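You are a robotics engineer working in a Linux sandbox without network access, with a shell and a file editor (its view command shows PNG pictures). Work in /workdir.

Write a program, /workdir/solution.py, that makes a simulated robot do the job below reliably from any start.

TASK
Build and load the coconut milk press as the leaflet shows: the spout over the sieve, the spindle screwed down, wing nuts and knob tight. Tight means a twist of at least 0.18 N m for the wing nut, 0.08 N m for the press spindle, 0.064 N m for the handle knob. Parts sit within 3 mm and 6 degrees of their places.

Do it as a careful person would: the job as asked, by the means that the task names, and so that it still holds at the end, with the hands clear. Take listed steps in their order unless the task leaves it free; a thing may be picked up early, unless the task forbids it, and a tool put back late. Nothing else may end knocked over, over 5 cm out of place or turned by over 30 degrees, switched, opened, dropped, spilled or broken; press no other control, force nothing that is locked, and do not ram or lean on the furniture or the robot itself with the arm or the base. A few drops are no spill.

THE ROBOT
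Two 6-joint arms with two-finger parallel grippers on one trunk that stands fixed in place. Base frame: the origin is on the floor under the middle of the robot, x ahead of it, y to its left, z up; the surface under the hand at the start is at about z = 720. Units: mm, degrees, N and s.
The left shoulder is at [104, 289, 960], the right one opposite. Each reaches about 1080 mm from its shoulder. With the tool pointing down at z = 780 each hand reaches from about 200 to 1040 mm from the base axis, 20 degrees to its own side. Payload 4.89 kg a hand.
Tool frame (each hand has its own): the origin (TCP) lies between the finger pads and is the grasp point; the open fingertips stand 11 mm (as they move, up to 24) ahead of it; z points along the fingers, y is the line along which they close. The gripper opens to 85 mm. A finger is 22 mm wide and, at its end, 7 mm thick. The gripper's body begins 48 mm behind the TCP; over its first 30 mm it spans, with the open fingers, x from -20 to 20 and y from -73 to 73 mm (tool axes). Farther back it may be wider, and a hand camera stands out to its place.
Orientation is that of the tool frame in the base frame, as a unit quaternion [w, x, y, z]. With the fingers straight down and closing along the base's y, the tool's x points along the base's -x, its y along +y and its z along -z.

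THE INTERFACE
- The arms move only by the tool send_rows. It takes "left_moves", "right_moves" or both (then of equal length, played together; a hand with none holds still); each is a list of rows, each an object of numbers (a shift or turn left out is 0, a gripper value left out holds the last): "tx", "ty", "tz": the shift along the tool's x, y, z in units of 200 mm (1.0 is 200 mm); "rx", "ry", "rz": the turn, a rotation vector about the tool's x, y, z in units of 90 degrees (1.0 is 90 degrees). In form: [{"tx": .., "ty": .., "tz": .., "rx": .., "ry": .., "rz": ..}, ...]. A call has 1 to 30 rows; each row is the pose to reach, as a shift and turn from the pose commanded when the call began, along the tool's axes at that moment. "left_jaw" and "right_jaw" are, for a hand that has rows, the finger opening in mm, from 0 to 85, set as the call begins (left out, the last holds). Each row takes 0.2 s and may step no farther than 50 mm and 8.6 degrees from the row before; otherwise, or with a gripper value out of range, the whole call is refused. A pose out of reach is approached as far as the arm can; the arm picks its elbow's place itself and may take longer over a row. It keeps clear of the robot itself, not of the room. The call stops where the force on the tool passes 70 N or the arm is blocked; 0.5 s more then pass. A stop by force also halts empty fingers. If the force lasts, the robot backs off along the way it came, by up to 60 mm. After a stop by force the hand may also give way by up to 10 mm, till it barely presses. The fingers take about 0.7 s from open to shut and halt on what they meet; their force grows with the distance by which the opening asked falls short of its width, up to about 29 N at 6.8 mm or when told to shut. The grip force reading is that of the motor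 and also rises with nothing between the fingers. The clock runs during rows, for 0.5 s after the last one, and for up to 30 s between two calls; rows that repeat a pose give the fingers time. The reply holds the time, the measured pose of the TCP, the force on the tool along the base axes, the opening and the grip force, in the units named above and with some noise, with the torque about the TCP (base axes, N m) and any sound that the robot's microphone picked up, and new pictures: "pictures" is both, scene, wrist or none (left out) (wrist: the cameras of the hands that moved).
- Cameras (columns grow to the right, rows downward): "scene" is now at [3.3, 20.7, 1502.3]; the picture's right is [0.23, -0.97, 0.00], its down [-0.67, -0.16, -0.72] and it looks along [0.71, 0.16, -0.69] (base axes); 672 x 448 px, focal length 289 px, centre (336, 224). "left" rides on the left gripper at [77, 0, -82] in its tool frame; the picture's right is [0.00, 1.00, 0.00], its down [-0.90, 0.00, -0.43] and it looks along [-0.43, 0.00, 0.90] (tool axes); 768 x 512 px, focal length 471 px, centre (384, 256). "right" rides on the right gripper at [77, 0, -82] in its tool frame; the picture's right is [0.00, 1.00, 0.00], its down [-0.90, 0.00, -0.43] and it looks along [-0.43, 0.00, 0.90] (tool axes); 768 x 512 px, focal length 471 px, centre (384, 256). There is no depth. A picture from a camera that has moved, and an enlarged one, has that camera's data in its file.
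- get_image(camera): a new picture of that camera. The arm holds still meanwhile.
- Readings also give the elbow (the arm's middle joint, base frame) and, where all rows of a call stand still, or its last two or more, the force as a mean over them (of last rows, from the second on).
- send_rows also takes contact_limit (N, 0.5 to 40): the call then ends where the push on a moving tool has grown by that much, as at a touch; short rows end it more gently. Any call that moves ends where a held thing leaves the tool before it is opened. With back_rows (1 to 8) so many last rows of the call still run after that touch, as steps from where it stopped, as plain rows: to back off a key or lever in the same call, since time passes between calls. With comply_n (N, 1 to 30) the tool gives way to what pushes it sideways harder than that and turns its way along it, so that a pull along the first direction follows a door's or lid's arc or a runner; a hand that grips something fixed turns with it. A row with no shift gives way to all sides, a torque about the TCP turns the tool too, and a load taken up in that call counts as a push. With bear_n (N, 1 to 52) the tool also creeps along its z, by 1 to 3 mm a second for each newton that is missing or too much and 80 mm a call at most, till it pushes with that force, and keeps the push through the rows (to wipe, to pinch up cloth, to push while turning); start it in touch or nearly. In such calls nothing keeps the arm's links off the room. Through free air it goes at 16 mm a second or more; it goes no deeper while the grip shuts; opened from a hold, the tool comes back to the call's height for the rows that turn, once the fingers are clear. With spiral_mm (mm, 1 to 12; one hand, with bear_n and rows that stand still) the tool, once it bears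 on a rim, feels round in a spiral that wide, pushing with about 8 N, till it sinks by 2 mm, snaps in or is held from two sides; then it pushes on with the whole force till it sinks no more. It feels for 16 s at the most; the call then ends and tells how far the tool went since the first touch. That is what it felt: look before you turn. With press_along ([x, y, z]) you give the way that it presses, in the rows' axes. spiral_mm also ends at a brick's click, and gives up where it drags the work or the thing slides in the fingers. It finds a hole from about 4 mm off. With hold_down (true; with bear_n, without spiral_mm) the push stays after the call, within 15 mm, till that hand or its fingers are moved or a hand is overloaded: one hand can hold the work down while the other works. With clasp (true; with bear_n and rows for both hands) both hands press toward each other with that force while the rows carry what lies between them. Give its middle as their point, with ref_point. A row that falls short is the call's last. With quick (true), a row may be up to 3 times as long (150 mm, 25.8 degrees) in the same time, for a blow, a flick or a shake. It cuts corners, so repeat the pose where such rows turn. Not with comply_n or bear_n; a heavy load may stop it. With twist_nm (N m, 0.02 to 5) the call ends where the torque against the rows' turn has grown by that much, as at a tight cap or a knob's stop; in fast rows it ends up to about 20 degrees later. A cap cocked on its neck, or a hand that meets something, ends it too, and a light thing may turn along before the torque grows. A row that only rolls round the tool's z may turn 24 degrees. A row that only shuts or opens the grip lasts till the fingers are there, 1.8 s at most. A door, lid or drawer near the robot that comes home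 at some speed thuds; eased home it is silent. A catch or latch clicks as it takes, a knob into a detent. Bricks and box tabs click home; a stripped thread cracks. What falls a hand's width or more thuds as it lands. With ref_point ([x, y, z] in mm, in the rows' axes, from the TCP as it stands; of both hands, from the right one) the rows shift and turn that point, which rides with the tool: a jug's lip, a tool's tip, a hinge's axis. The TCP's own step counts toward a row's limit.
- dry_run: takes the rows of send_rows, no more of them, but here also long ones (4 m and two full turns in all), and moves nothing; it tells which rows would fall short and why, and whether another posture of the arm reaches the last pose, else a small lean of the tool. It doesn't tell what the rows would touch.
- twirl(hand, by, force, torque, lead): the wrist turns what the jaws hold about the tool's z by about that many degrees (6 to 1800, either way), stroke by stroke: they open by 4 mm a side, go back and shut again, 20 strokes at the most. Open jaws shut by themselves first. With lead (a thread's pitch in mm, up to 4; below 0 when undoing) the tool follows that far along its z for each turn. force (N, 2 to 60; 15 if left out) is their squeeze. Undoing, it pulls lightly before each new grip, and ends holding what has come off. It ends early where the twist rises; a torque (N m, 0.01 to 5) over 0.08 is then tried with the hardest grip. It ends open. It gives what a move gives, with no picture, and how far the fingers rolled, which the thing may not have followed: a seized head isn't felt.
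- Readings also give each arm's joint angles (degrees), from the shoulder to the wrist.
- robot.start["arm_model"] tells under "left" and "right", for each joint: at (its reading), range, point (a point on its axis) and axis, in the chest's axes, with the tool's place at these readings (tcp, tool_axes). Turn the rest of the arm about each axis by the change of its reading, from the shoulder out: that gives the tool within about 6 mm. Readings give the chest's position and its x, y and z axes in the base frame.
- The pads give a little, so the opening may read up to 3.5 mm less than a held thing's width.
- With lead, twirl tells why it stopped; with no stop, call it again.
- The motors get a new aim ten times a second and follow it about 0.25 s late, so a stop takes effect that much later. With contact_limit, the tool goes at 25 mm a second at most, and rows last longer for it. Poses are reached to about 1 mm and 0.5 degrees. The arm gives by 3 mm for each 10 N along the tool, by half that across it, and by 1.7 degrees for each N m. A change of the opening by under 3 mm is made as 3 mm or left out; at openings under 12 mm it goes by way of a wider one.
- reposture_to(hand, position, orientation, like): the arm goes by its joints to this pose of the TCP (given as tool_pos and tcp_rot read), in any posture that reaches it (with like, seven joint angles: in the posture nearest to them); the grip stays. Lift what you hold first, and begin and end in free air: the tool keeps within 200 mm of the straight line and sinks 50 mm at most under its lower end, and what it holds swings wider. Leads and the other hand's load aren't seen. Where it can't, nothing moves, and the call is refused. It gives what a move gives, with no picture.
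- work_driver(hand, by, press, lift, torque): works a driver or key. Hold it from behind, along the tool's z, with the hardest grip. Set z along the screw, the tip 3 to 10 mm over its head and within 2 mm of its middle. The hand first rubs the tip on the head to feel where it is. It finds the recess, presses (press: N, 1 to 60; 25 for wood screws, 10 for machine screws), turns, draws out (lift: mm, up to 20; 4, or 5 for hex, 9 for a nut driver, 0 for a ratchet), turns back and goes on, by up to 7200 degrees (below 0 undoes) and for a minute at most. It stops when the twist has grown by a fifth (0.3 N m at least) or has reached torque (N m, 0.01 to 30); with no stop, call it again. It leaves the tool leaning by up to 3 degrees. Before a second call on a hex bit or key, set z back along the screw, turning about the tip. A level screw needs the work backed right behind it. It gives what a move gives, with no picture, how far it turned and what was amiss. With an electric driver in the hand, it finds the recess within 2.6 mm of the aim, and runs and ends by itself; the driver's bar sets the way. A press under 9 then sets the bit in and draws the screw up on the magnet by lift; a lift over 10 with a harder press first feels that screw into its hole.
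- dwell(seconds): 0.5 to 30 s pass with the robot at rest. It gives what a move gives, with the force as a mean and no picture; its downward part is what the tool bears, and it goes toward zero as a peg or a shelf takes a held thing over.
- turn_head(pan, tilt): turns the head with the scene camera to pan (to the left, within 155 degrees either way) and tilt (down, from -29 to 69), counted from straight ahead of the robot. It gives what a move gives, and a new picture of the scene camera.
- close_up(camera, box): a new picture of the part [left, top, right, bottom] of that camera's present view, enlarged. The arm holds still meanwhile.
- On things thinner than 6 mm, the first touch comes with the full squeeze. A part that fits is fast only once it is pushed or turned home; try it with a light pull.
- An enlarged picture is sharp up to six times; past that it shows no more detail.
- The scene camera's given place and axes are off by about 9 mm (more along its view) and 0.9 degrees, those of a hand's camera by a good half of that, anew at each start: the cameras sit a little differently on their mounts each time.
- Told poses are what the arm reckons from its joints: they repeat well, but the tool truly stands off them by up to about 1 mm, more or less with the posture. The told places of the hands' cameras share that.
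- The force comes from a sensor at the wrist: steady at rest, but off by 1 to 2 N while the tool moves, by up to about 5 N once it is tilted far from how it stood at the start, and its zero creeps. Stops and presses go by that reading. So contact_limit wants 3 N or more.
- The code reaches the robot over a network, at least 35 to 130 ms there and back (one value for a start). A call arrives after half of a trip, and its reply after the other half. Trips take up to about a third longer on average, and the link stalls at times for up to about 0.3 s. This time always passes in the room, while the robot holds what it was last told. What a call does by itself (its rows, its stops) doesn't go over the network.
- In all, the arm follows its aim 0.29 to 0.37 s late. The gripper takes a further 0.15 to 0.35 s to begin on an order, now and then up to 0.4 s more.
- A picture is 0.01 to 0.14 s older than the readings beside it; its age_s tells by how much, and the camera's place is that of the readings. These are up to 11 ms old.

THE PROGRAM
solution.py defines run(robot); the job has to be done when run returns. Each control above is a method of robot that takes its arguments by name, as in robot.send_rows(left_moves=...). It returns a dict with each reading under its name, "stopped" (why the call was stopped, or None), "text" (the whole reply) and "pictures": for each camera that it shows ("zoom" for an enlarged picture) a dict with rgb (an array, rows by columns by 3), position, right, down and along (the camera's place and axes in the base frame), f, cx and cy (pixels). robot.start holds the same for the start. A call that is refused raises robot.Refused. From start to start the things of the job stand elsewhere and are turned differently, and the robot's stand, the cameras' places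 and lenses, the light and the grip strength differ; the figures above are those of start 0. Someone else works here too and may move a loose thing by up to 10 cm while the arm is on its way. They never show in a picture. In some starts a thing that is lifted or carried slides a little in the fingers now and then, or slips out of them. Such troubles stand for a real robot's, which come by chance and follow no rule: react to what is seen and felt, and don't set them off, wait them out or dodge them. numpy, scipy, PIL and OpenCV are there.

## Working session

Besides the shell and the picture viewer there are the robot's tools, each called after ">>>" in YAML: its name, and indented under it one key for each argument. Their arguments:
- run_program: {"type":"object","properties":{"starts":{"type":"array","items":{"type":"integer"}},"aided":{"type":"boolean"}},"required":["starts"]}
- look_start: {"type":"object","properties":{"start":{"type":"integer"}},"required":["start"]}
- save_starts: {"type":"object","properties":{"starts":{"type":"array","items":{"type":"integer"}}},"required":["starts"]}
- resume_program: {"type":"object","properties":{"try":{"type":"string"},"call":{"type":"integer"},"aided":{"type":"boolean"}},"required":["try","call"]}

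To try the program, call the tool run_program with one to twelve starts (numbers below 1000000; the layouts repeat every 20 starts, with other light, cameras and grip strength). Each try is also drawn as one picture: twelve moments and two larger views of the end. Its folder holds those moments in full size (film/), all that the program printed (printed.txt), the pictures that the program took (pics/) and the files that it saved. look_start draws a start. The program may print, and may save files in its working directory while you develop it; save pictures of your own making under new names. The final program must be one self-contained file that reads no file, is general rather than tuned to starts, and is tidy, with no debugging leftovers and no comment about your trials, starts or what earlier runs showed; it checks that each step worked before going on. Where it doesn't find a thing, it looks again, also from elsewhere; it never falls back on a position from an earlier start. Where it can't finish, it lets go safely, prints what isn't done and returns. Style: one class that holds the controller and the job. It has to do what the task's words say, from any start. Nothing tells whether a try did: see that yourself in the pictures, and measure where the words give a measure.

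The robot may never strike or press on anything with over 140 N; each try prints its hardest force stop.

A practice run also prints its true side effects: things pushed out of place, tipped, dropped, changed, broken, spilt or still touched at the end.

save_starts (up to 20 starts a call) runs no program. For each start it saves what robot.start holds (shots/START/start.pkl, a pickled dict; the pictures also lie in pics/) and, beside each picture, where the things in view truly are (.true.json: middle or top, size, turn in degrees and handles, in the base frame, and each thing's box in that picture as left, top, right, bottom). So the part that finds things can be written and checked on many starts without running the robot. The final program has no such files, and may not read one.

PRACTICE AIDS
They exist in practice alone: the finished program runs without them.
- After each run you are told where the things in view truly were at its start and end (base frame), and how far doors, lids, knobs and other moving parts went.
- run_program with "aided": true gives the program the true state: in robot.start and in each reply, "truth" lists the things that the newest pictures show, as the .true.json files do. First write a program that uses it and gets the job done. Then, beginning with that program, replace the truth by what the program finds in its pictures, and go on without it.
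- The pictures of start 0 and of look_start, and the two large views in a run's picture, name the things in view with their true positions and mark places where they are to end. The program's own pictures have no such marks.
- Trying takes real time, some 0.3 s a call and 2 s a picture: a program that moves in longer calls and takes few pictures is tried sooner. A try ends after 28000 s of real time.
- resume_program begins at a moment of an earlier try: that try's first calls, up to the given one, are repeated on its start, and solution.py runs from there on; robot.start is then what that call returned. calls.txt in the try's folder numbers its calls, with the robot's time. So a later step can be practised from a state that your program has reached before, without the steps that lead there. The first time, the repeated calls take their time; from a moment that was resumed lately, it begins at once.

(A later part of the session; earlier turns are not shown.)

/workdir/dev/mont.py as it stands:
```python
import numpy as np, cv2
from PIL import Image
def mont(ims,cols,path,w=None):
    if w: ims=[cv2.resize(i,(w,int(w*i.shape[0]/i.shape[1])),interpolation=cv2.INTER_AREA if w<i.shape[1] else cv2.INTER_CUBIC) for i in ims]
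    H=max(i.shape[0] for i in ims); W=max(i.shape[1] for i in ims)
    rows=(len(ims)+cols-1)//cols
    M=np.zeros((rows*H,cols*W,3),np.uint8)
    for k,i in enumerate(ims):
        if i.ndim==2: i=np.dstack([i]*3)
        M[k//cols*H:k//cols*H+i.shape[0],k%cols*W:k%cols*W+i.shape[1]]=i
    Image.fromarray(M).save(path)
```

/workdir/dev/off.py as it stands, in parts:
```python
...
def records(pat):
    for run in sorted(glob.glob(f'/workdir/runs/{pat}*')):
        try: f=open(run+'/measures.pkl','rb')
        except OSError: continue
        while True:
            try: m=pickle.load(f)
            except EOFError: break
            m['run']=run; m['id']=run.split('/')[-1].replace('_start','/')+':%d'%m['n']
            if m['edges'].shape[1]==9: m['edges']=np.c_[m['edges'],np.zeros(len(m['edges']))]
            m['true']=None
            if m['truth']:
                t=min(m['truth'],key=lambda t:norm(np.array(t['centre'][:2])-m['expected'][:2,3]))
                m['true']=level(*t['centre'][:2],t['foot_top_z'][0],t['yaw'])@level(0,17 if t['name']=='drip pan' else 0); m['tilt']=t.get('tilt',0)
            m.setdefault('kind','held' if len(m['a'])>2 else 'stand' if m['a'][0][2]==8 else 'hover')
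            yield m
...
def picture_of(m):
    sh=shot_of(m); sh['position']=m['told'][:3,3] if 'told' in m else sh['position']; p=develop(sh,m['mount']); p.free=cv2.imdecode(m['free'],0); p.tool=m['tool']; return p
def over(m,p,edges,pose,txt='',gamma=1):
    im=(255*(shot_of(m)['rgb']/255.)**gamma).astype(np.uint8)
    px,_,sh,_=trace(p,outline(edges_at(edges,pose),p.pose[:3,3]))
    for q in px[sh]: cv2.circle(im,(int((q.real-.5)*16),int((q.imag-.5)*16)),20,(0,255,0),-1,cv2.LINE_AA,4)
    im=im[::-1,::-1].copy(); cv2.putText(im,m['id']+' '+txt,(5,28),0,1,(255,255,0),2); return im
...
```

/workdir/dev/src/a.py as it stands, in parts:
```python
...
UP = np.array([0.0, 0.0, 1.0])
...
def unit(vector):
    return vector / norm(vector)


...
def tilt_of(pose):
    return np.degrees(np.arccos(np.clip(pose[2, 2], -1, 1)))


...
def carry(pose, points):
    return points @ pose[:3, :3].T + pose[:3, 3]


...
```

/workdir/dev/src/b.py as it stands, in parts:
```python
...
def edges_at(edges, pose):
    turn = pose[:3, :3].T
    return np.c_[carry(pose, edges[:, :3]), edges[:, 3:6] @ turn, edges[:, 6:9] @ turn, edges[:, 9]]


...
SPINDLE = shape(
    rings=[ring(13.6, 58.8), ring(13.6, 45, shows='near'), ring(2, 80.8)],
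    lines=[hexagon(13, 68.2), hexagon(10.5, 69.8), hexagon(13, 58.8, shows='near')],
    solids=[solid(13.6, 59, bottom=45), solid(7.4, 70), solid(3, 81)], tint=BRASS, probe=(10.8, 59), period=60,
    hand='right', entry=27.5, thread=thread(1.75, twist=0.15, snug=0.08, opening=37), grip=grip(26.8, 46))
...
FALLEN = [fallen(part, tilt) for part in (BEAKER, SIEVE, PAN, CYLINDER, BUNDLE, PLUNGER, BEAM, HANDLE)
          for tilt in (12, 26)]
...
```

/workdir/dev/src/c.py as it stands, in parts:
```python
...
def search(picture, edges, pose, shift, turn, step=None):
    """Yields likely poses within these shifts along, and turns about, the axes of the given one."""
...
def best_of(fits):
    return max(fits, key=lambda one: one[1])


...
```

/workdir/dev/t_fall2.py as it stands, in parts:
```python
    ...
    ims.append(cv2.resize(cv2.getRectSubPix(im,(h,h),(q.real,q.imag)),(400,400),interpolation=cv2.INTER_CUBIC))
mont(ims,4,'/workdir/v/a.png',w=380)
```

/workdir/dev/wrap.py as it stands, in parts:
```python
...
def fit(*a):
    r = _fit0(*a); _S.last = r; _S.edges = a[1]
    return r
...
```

```bash
cd /workdir; n=$(grep -n "DO second wing" runs/041_start85/log.txt | head -1 | cut -d: -f1); sed -n "$((n-38)),$((n-1))p" runs/041_start85/log.txt | grep -E " > [lr] |measure" | sed 's/STOP.*/STOP/' | cut -c1-150; echo; n=$(grep -n "SCREW_DOWN right first" runs/041_start138/log.txt | head -1 | cut -d: -f1);  sed -n "$n,$((n+14))p" runs/041_start138/log.txt | sed 's/STOP.*/STOP/' | cut -c1-150; echo; grep -n "hand caught" -B22 runs/041_start136/log.txt | grep -E " > [lr] |measure|found|!!" | head -14 | sed 's/STOP.*/STOP/' | cut -c1-190
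```

```text
 263  478.5   > l 1 {'left_jaw': 48.0} [898.7 85.6 930.1] j7=-160 w=48.1 F[0.3 -1.0 0.6] T[0.16 0.03 0.00] 
 264  480.9   > l 8  [898.8 86.2 930.6] j7=20 w=48.1 F[0.0 -0.2 0.9] T[0.05 0.00 -0.04] 
 265  483.1   > l 1 {'left_jaw': 0.0} [898.7 85.7 930.8] j7=20 w=15.7 F[-0.4 -0.9 0.5] T[0.04 -0.06 -0.04] 
 266  491.0   > l 30 {'twist_nm': 0.1} [899.0 85.8 930.3] j7=-101 w=15.9 F[1.3 -1.0 1.3] T[0.23 0.06 -0.08] STOP
 267  492.5   > l 1 {'left_jaw': 48.0} [899.1 85.9 930.3] j7=-101 w=48.1 F[0.6 -0.7 1.0] T[0.12 0.09 -0.01] 
 268  493.5   > l 1  [898.9 85.8 929.3] j7=-102 w=48.1 F[0.1 -0.2 1.3] T[0.05 0.01 -0.01] 
 269  495.9   > l 8  [898.9 85.7 929.5] j7=79 w=48.1 F[-0.4 -0.9 0.3] T[0.14 -0.06 0.01] 
 270  498.1   > l 1 {'left_jaw': 0.0} [898.9 85.7 929.3] j7=79 w=15.9 F[-0.3 -0.6 0.8] T[0.12 0.00 -0.02] 
 271  499.3   > l 2  [898.8 85.7 929.3] j7=76 w=15.9 F[2.0 -1.5 0.9] T[0.14 0.18 0.06] 
 272  500.4   > l 2  [898.9 85.8 929.3] j7=74 w=15.9 F[0.2 -1.2 1.3] T[0.17 -0.03 0.07] 
 273  501.6   > l 2  [898.8 85.7 929.3] j7=71 w=15.9 F[1.0 -0.7 1.4] T[0.10 0.07 0.08] 
 274  502.7   > l 2  [898.9 85.8 929.3] j7=69 w=15.9 F[0.6 -1.4 1.4] T[0.24 -0.01 0.09] 
 275  503.8   > l 2  [898.8 85.7 929.3] j7=66 w=15.9 F[0.5 -1.3 1.4] T[0.16 0.07 0.16] 
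 276  505.0   > l 2  [898.9 85.8 929.3] j7=64 w=15.9 F[1.4 -0.8 1.3] T[0.16 0.11 0.18] 
 277  506.1   > l 2  [898.9 85.7 929.3] j7=62 w=15.9 F[1.4 -1.4 0.5] T[0.15 0.14 0.21] 
 278  507.2   > l 2  [898.9 85.7 929.3] j7=59 w=16.5 F[1.2 -0.8 1.2] T[0.14 0.07 0.17] 
 279  508.4   > l 2  [898.8 85.7 929.3] j7=56 w=16.5 F[1.2 -1.3 0.8] T[0.01 0.08 0.21] 
 280  509.5   > l 2  [898.8 85.6 929.4] j7=54 w=16.5 F[0.8 -1.7 0.9] T[0.18 0.10 0.28] 
 281  510.6   > l 2  [898.8 85.6 929.4] j7=52 w=16.5 F[1.6 -1.4 0.9] T[0.19 0.17 0.28] 
 282  511.8   > l 2  [898.7 85.6 929.4] j7=49 w=16.7 F[1.6 -1.2 0.7] T[0.15 0.13 0.24] 
 283  512.9   > l 2  [898.6 85.5 929.4] j7=47 w=16.7 F[0.6 -1.1 0.6] T[0.18 0.09 0.18] 
 284  514.3   > l 2  [898.7 85.5 929.5] j7=44 w=16.7 F[2.6 -0.7 0.8] T[0.04 0.16 0.20] 
 285  515.4   > l 2  [898.6 85.5 929.5] j7=42 w=17.3 F[1.1 -1.1 0.8] T[0.14 0.18 0.15] 
 286  516.5   > l 2  [898.5 85.5 929.5] j7=39 w=17.3 F[1.3 -1.6 1.3] T[0.21 0.06 0.17] 
 287  517.7   > l 2  [898.6 85.4 929.6] j7=37 w=17.3 F[1.3 -0.5 1.4] T[0.05 0.11 0.12] 
 288  518.8   > l 2  [898.5 85.5 929.5] j7=34 w=17.3 F[1.1 -0.9 0.5] T[0.14 0.04 0.11] 
 289  520.4   > l 1 {'left_jaw': 48.0} [898.4 85.4 929.6] j7=34 w=48.1 F[0.4 -0.4 0.3] T[0.07 0.05 -0.02] 
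 290  522.9   > l 9 {'contact_limit': 9} [898.4 85.5 971.2] j7=34 w=48.1 F[0.5 -1.0 0.1] T[0.17 0.07 -0.02] 
 292  522.9    measure wing nut  exp (900.7 84.3 901.3 y-159.3 t0.0) got (900.8 84.7 901.3 y-157.8 t0.0) sup 0.83 TRUE (901.0 85.0 901.0 y-158.0 t0.0)

 197  352.4  SCREW_DOWN right first wing nut
 198  359.9   > r 23 {'right_jaw': 48.0} [873.6 -8.8 972.7] j7=-44 w=47.9 F[0.5 0.3 -0.1] T[-0.02 0.08 0.05] 
 199  363.0   > r 12 {'contact_limit': 4} [879.8 -6.9 931.4] j7=-44 w=47.9 F[-0.5 0.0 0.8] T[0.00 -0.06 0.05] 
 200  364.1   > r 2 {'contact_limit': 4} [879.7 -6.0 931.4] j7=-44 w=47.9 F[-0.1 -0.2 0.7] T[0.03 0.00 0.06] 
 201  364.9   > r 1  [879.7 -6.0 931.5] j7=-44 w=47.9 F[0.1 -0.5 1.0] T[0.08 0.03 0.07] 
 202  366.8   > r 1 {'right_jaw': 0.0} [880.0 -6.2 931.1] j7=-44 w=17.6 F[2.9 -0.3 0.3] T[0.11 0.15 0.08] 
 203  367.7   > r 1  [880.0 -6.2 931.1] j7=-44 w=17.6 F[2.3 -0.5 0.2] T[0.10 0.10 0.06] 
 204  370.6   > r 9 {'twist_nm': 0.1} [879.9 -6.2 930.9] j7=160 w=17.1 F[-0.9 -2.2 0.4] T[-0.07 -0.07 0.07] 
 205  372.0   > r 1 {'right_jaw': 48.0} [880.1 -6.0 931.1] j7=160 w=47.9 F[0.2 0.5 0.0] T[-0.04 0.02 0.04] 
 206  374.3   > r 8  [880.1 -5.8 931.7] j7=-20 w=47.9 F[-0.7 0.3 0.4] T[-0.04 -0.10 0.05] 
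 207  375.9   > r 1 {'right_jaw': 0.0} [880.3 -5.9 931.0] j7=-20 w=17.1 F[0.2 -0.7 0.3] T[-0.04 -0.05 0.04] 
 208  378.6   > r 8 {'twist_nm': 0.1} [879.9 -6.2 930.5] j7=160 w=16.5 F[-0.4 -1.0 -0.2] T[-0.03 -0.04 0.09] 
 209  379.9   > r 1 {'right_jaw': 48.0} [879.9 -6.2 930.5] j7=160 w=48.4 F[-0.2 0.0 -0.3] T[-0.01 -0.02 0.06] 
 210  382.1   > r 8  [880.6 -6.1 931.2] j7=-20 w=48.4 F[0.1 -0.8 -0.2] T[0.13 0.00 0.07] 
 211  383.6   > r 1 {'right_jaw': 0.0} [880.4 -6.0 931.2] j7=-20 w=16.5 F[-0.6 -0.3 0.1] T[0.16 0.02 0.07] 

319- 144  258.5      > l 20 {'left_jaw': 85.0} [559.0 559.0 1080.6] j7=-31 w=85.2 F[-0.2 0.3 0.1] T[-0.05 -0.04 0.00] 
320- 145  260.7     > r 7 {'right_jaw': 85.0} [698.8 -335.8 1031.8] j7=0 w=85.2 F[0.3 0.0 1.1] T[-0.01 0.02 0.00] 
323- 146  260.7   found wooden plunger rest 0 (646.9 -270.3 724.0 y-0.0 t0.0) margin 0.29 TRUE (647.0 -270.0 724.0 y-86.0 t0.0) tilt 0
325- 147  265.7    > r 6 {'right_jaw': 32.0} [647.1 -271.2 823.2] j7=2 w=31.6 F[0.1 -0.1 0.5] T[0.01 -0.01 -0.01] 
327- 148  265.7    measure wooden plunger  exp (646.9 -270.3 724.0 y-0.0 t0.0) got (647.3 -270.3 724.0 y-0.0 t0.0) sup 0.73 TRUE (647.0 -270.0 724.0 y-86.0 t0.0) tilt 0
328- 149  267.2    > r 2  [646.7 -270.1 793.9] j7=1 w=31.6 F[-0.3 -0.7 0.9] T[0.09 -0.05 0.00] 
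329- 150  269.4    > r 7 {'contact_limit': 4} [647.9 -270.1 776.0] j7=1 w=31.6 F[0.0 0.1 0.4] T[0.00 0.00 0.02] 
330- 151  270.7    > r 2 {'contact_limit': 4} [647.8 -270.2 776.1] j7=2 w=31.6 F[0.7 -0.3 0.5] T[0.05 0.09 0.00] 
331- 152  272.3    > r 1 {'right_jaw': 15.0} [647.8 -270.2 776.0] j7=2 w=22.0 F[0.6 -0.2 0.4] T[0.02 0.08 0.01] 
332- 153  274.2    > r 6 {'contact_limit': 9} [647.3 -270.2 804.1] j7=2 w=16.0 F[0.2 0.3 0.0] T[-0.04 0.02 -0.02] 
333- 153  274.2    !! pick_up it slipped out of the fingers
334- 153  274.2   !! fetch it slipped out of the fingers
335- 153  274.2  !! do it slipped out of the fingers
337- 154  274.7  > r 9 {'contact_limit': 9} [647.3 -270.2 804.1] j7=2 w=15.2 F[0.2 0.5 0.2] T[-0.08 0.02 -0.03] STOP
```

```bash
cd /workdir; n=$(grep -n "DO press spindle" runs/041_start124/log.txt | head -1 | cut -d: -f1); sed -n "$n,\$p" runs/041_start124/log.txt | grep -E "found|measure |!! (put|pick|hov)|held|SHIFT|PUT_IN" | cut -c1-180 | head -40; m=$(sed -n "$n,\$p" runs/041_start124/log.txt | grep -n "PUT_IN" | sed -n 2p | cut -d: -f1); sed -n "$((n+m)),$((n+m+30))p" runs/041_start124/log.txt | grep " > r" | sed 's/STOP.*/STOP/' | cut -c1-140
```

```text
 459  760.7   found press spindle rest 0 (793.5 -260.7 724.0 y27.3 t0.0) margin 0.23 TRUE (793.0 -261.0 724.0 y-90.0 t0.0) tilt 0
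 461  763.9    measure press spindle  exp (793.5 -260.7 724.0 y27.3 t0.0) got (793.2 -260.8 724.0 y29.9 t0.0) sup 0.71 TRUE (793.0 -261.0 724.0 y-90.0 t0.0) tilt 0
 467  773.6  PUT_IN right press spindle
 468  775.2   > r 12  [792.9 -260.2 980.4] j7=2 w=0.0 F[-0.6 0.1 -0.1] T[-0.01 -0.09 0.03] STOP row 5 (right hand): the held thing left the tool; the commanded 
 468  775.2   !! put_in it slipped out of the fingers
 484  812.5   found press spindle rest 80 (726.5 -350.6 723.8 y-51.6 t2.6) margin 0.24 TRUE (720.0 -342.0 714.0 y175.0 t0.0) tilt 80
 486  847.2    measure press spindle FALLEN80 exp (726.5 -350.6 723.8 y-51.6 t2.6) got (726.9 -350.9 723.8 y-51.9 t2.6) sup 0.44 TRUE (720.0 -342.0 714.0 y175.0 t0.0) tilt 80
 491  856.0  PUT_IN right press spindle
 493  861.3    measure press spindle  exp (750.3 -22.6 926.3 y26.4 t0.2) got (749.1 -23.4 926.3 y26.2 t0.2) sup 0.50 TRUE (752.0 -22.0 926.0 y-143.0 t0.0) tilt 2
 493  861.3   held [30.0 -0.7 56.1] [-0.2 -136.3 -0.1]
 526  905.3    measure press spindle  exp (749.7 -22.4 926.7 y26.4 t0.3) got (749.5 -22.5 926.7 y26.3 t0.3) sup 0.49 TRUE (752.0 -21.0 926.0 y-143.0 t0.0) tilt 2
 526  905.3   held [30.1 -0.7 55.9] [-0.0 -136.3 -0.2]
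 555  946.6   !! put_in it does not go into its place
 557  951.9    measure press spindle  exp (694.4 -311.6 762.0 y-52.0 t82.7) got (696.4 -313.2 749.3 y-50.0 t71.5) sup 0.53 TRUE (720.0 -343.0 733.0 y155.0 t0.0) tilt 71
 557  951.9   held [20.2 -0.1 64.2] [-8.7 -147.3 2.6]
 578 1001.5   found press spindle rest 80 (721.7 -354.3 723.5 y-56.4 t0.4) margin 0.12 TRUE (716.0 -345.0 712.0 y-164.0 t0.0) tilt 80
 580 1036.4    measure press spindle FALLEN80 exp (721.7 -354.3 723.5 y-56.4 t0.4) got (722.2 -354.7 723.5 y-55.6 t0.4) sup 0.53 TRUE (716.0 -345.0 712.0 y-164.0 t0.0) tilt 80
 585 1045.2  PUT_IN right press spindle
 587 1050.5    measure press spindle  exp (752.1 -22.4 927.0 y25.9 t0.2) got (750.0 -21.1 920.4 y25.8 t6.7) sup 0.42 TRUE (755.0 -22.0 921.0 y-127.0 t0.0) tilt 4
 587 1050.5   held [34.6 2.3 60.5] [0.2 -129.5 0.1]
 616 1091.5    measure press spindle  exp (750.4 -22.2 925.8 y26.0 t0.3) got (750.3 -21.7 925.8 y26.0 t0.3) sup 0.41 TRUE (751.0 -24.0 926.0 y-126.0 t0.0) tilt 11
 616 1091.5   held [34.5 2.8 60.5] [0.3 -129.5 0.1]
 648 1136.1   !! put_in it does not go into its place
 650 1141.5    measure press spindle  exp (691.4 -312.3 759.5 y-55.7 t80.2) got (696.8 -319.8 768.0 y-55.7 t83.9) sup 0.39 TRUE (711.0 -346.0 736.0 y-180.0 t0.0) tilt 70
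 650 1141.5   held [30.8 3.1 48.6] [0.4 -125.9 -0.1]
 671 1190.6   found press spindle rest 80 (505.0 10.3 714.0 y-7.4 t10.8) margin 0.09 TRUE (707.0 -337.0 712.0 y-164.0 t0.0) tilt 80
 673 1224.9    measure press spindle FALLEN80 exp (505.0 10.3 714.0 y-7.4 t10.8) got (502.3 12.6 712.9 y0.0 t1.9) sup 0.33 TRUE (707.0 -337.0 712.0 y-164.0 t0.0) tilt 80
 673 1224.9    !! pick_up it is not where it was seen
 690 1266.7   found press spindle rest 80 (713.1 -346.5 723.7 y-55.9 t0.2) margin 0.12 TRUE (707.0 -337.0 712.0 y-164.0 t0.0) tilt 80
 692 1301.6    measure press spindle FALLEN80 exp (713.1 -346.5 723.7 y-55.9 t0.2) got (713.6 -347.2 723.7 y-55.4 t0.2) sup 0.51 TRUE (707.0 -337.0 712.0 y-164.0 t0.0) tilt 80
 696 1309.0  PUT_IN right press spindle
 698 1314.3    measure press spindle  exp (748.7 -21.8 925.7 y26.0 t0.5) got (747.3 -25.2 923.1 y26.0 t5.6) sup 0.50 TRUE (751.0 -20.0 924.0 y-126.0 t0.0) tilt 5
 698 1314.3   held [33.0 -2.8 56.8] [0.3 -130.4 -0.2]
 725 1352.8    measure press spindle  exp (750.2 -22.3 926.4 y25.9 t0.4) got (750.0 -22.6 926.4 y25.9 t0.4) sup 0.42 TRUE (750.0 -19.0 926.0 y-126.0 t0.0) tilt 11
 725 1352.8   held [33.3 -2.9 56.5] [0.3 -130.4 -0.2]
 756 1396.8   !! put_in it does not go into its place
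 758 1402.1    measure press spindle  exp (685.9 -305.9 760.2 y-55.4 t79.7) got (691.4 -315.0 756.8 y-55.5 t79.8) sup 0.52 TRUE (710.0 -336.0 734.0 y-180.0 t0.0) tilt 69
 758 1402.1   held [22.4 -3.6 54.1] [0.4 -130.3 -0.1]
 779 1451.5   found press spindle rest 80 (709.9 -335.0 723.1 y-55.4 t0.0) margin 0.24 TRUE (703.0 -325.0 712.0 y-164.0 t0.0) tilt 80
 781 1486.4    measure press spindle FALLEN80 exp (709.9 -335.0 723.1 y-55.4 t0.0) got (710.2 -335.0 723.1 y-55.6 t0.0) sup 0.50 TRUE (703.0 -325.0 712.0 y-164.0 t0.0) tilt 80
 492  861.3   > r 23  [733.6 -30.5 987.6] j7=-5 w=26.9 F[-1.3 -1.4 -1.1] T[0.18 -0.04 0.05] 
 495  862.9   > r 2  [734.9 -29.8 969.7] j7=-5 w=26.9 F[-1.7 -1.2 -0.3] T[0.14 -0.02 0.05] 
 496  864.0   > r 2 {'contact_limit': 4} [735.4 -28.7 964.8] j7=-5 w=26.9 F[-1.7 -1.2 -0.9] T[0.16 -0.07 0.04] 
 497  865.0   > r 2 {'contact_limit': 4} [735.4 -29.9 965.2] j7=-5 w=26.9 F[-1.4 -1.0 -0.7] T[0.13 0.00 0.04] 
 498  866.1   > r 2 {'contact_limit': 4} [735.5 -30.0 965.3] j7=-5 w=26.9 F[-1.0 -1.0 -0.8] T[0.14 0.01 0.08] 
 499  868.0   > r 29 {'contact_limit': 4} [734.7 -29.0 962.4] j7=-5 w=26.9 F[-0.2 -1.5 1.3] T[0.23 0.05 0.14] STOP
 500  869.7   > r 27 {'contact_limit': 4} [734.4 -29.1 962.3] j7=-5 w=26.9 F[-0.8 -1.7 0.9] T[0.22 0.02 0.14] STOP
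 501  870.7   > r 2 {'contact_limit': 4} [735.4 -29.8 964.6] j7=-5 w=26.9 F[-1.6 -1.3 -1.6] T[0.20 -0.11 0.04] 
 502  871.8   > r 2 {'contact_limit': 4} [736.0 -28.7 965.2] j7=-5 w=26.9 F[-1.4 -1.2 -1.2] T[0.19 -0.04 0.04] 
 503  872.9   > r 2 {'contact_limit': 4} [736.2 -29.7 964.5] j7=-5 w=26.9 F[-1.7 -1.5 -1.3] T[0.22 -0.09 0.04] 
 504  874.6   > r 29 {'contact_limit': 4} [735.5 -29.7 962.4] j7=-5 w=26.9 F[-0.9 -0.6 1.1] T[0.09 -0.02 0.01] STOP
 505  876.3   > r 27 {'contact_limit': 4} [735.2 -29.8 962.3] j7=-5 w=26.9 F[-0.8 -0.6 1.2] T[0.11 -0.02 0.02] STOP
 506  877.3   > r 2 {'contact_limit': 4} [736.5 -27.8 964.7] j7=-5 w=26.9 F[-1.4 -1.3 -1.4] T[0.20 -0.09 0.06] 
 507  878.4   > r 2 {'contact_limit': 4} [735.6 -29.0 964.5] j7=-5 w=26.9 F[-1.3 -1.9 -1.4] T[0.26 -0.07 0.10] 
 508  880.3   > r 29 {'contact_limit': 4} [734.5 -28.9 962.5] j7=-5 w=26.9 F[-1.1 -0.7 0.6] T[0.14 -0.08 0.02] STOP
 509  881.9   > r 27 {'contact_limit': 4} [734.3 -29.0 962.5] j7=-5 w=26.9 F[-1.1 -1.1 1.2] T[0.19 -0.08 0.04] STOP
 510  883.0   > r 2 {'contact_limit': 4} [734.7 -28.9 964.5] j7=-5 w=26.9 F[-1.1 -1.8 -1.4] T[0.23 -0.04 0.11] 
 511  884.8   > r 29 {'contact_limit': 4} [734.7 -28.1 962.5] j7=-5 w=26.9 F[-1.3 -1.6 0.7] T[0.21 -0.04 0.10] STOP
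 512  886.4   > r 27 {'contact_limit': 4} [734.4 -28.2 962.4] j7=-5 w=26.9 F[-1.2 -1.5 0.8] T[0.19 -0.04 0.08] STOP
 513  887.4   > r 2 {'contact_limit': 4} [734.9 -29.3 964.9] j7=-5 w=26.9 F[-1.4 -1.3 -1.6] T[0.19 -0.10 0.05] 
 514  888.5   > r 2 {'contact_limit': 4} [733.8 -29.2 964.7] j7=-5 w=26.9 F[-1.2 -1.1 -0.6] T[0.14 0.00 0.02] 
```

```bash
cd /workdir/dev; cat > t_hs.py <<'E'
from off import *
V=FALLEN[-1]; ims=[]
both=np.vstack([edges_at(V.edges,inv(V.rest)),SPINDLE.edges])
for pat in ('039','040','041_start124'):
  for m in records(pat):
    if m['name']!='press spindle' or m['kind']!='held' or tilt_of(m['expected'])>20 or not m['truth']: continue
    rel=inv(m['tool'])@m['expected']
    if tilt_of(rel)>160: continue
    p=picture_of(m); t=m['truth'][0]; c=np.array(t['centre']); out=[]
    def rep(P,s):
        d=m['tool'][:3,0].copy(); d[2]=0; d=unit(d)
        e=carry(P,np.array([0,0,40.4]))-c
        return 'e%5.1f/%4.1f/%4.1f t%5.1f s%.2f'%(e@d,e@np.cross(UP,d),e[2],np.degrees(P[:3,2]@d),s)
    out.append(rep(*m['got']))
    for E in (edges_at(V.edges,inv(V.rest)),both):
        axes=m['tool']; inner=inv(axes)@m['expected']
        gs=itertools.islice(search(p,edges_at(E,inner),axes,(12,0,12),(0,16,0)),4)
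        P,s=best_of(fit(p,E,g@inner,(3,3,3,3,3,3)) for g in gs)
        out.append(rep(P,s))
    print(m['id'],'true tilt',t['tilt'],' | '.join(out)); ims.append(over(m,p,E,P))
mont(ims[:9],3,'/workdir/v/a.png',w=520)
E
python3 t_hs.py
```

```text
039/101:788 true tilt 0 e  0.1/-0.9/-1.5 t -0.1 s0.40 | e  0.1/-0.1/-0.2 t -2.7 s0.49 | e  0.2/-0.0/-0.4 t -2.8 s0.40
040/101:234 true tilt 1 e  0.8/-0.3/ 0.3 t  0.0 s0.68 | e  0.4/-0.6/-0.2 t  0.9 s0.33 | e  0.4/-0.4/-0.3 t  1.0 s0.48
040/103:161 true tilt 1 e  0.6/ 1.3/ 0.2 t -2.1 s0.78 | e  1.4/ 0.7/ 0.3 t -1.9 s0.52 | e  0.9/ 0.7/ 0.2 t -2.0 s0.58
040/110:170 true tilt 2 e  7.7/ 1.7/ 0.8 t  2.8 s0.70 | e -0.1/ 1.4/-0.0 t -2.4 s0.54 | e  0.8/ 1.4/ 0.2 t -1.2 s0.55
040/110:200 true tilt 5 e  7.5/ 1.5/ 1.0 t -0.0 s0.70 | e -0.5/ 1.0/-0.2 t -5.2 s0.56 | e  0.9/ 1.1/ 0.2 t -3.4 s0.58
040/110:260 true tilt 1 e  0.6/ 0.9/ 0.9 t  0.2 s0.65 | e  0.2/ 0.9/ 0.8 t  0.0 s0.67 | e  0.3/ 0.9/-0.0 t -3.5 s0.59
040/114:203 true tilt 2 e -0.0/ 0.3/ 0.4 t -1.1 s0.64 | e  0.4/ 0.6/ 0.4 t -1.1 s0.60 | e  0.6/ 0.5/ 0.4 t -1.1 s0.60
040/116:143 true tilt 1 e  3.3/-2.3/ 0.3 t -1.9 s0.78 | e  0.3/-1.3/ 0.1 t -0.9 s0.58 | e  1.0/-1.3/ 0.1 t -1.3 s0.61
040/116:172 true tilt 1 e  3.7/-2.6/ 0.8 t  0.1 s0.72 | e  3.5/-2.3/ 0.7 t  0.1 s0.52 | e  3.4/-2.4/ 0.7 t  0.1 s0.55
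040/116:229 true tilt 1 e  0.6/-0.5/ 0.4 t -2.4 s0.79 | e  0.3/-0.7/ 0.6 t -1.3 s0.59 | e  0.4/-0.7/ 0.6 t -1.4 s0.62
041/124:493 true tilt 2 e  3.2/ 0.0/-0.3 t -0.1 s0.50 | e  3.4/-0.4/ 0.2 t  3.0 s0.49 | e  1.6/-0.5/-0.1 t  2.1 s0.57
041/124:526 true tilt 2 e  2.9/ 0.5/ 0.1 t -0.0 s0.49 | e  2.5/-0.0/ 0.5 t  2.5 s0.52 | e  1.3/-0.1/ 0.3 t  2.2 s0.57
041/124:587 true tilt 4 e -0.6/-2.8/-2.5 t -6.7 s0.42 | e  0.5/-0.8/ 0.5 t  4.1 s0.65 | e  0.5/-0.8/ 0.5 t  4.1 s0.62
041/124:616 true tilt 11 e -0.4/-2.6/-2.8 t -0.0 s0.41 | e-11.2/-1.3/-1.8 t  4.5 s0.37 | e-11.6/-1.4/ 0.4 t 12.8 s0.36
041/124:698 true tilt 5 e  1.7/ 2.6/-2.7 t -5.6 s0.50 | e  2.9/-0.0/ 0.1 t  5.0 s0.55 | e  1.1/-0.2/-0.1 t  5.1 s0.63
041/124:725 true tilt 11 e  1.6/ 2.9/-3.2 t -0.0 s0.42 | e  2.6/ 2.5/-3.1 t  0.2 s0.23 | e 19.5/ 2.2/-3.0 t -0.0 s0.28
041/124:787 true tilt 0 e  3.3/-1.8/-1.3 t -4.8 s0.69 | e  1.6/-0.3/-0.4 t  0.2 s0.59 | e  1.6/-0.4/-0.4 t  0.1 s0.57
041/124:814 true tilt 4 e  2.9/-1.3/-0.2 t -0.3 s0.67 | e-10.6/-0.9/-0.3 t -0.1 s0.39 | e-10.6/-0.9/-0.3 t -0.2 s0.41
041/124:872 true tilt 1 e  1.5/ 0.5/-0.8 t -5.2 s0.68 | e  2.0/-0.3/ 0.2 t -0.8 s0.56 | e  0.9/-0.4/ 0.1 t -0.6 s0.61
041/124:899 true tilt 4 e  1.8/ 1.4/-0.7 t -0.4 s0.66 | e  2.3/ 0.6/-0.6 t  0.1 s0.51 | e  2.6/ 0.5/-0.7 t -0.4 s0.50
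```

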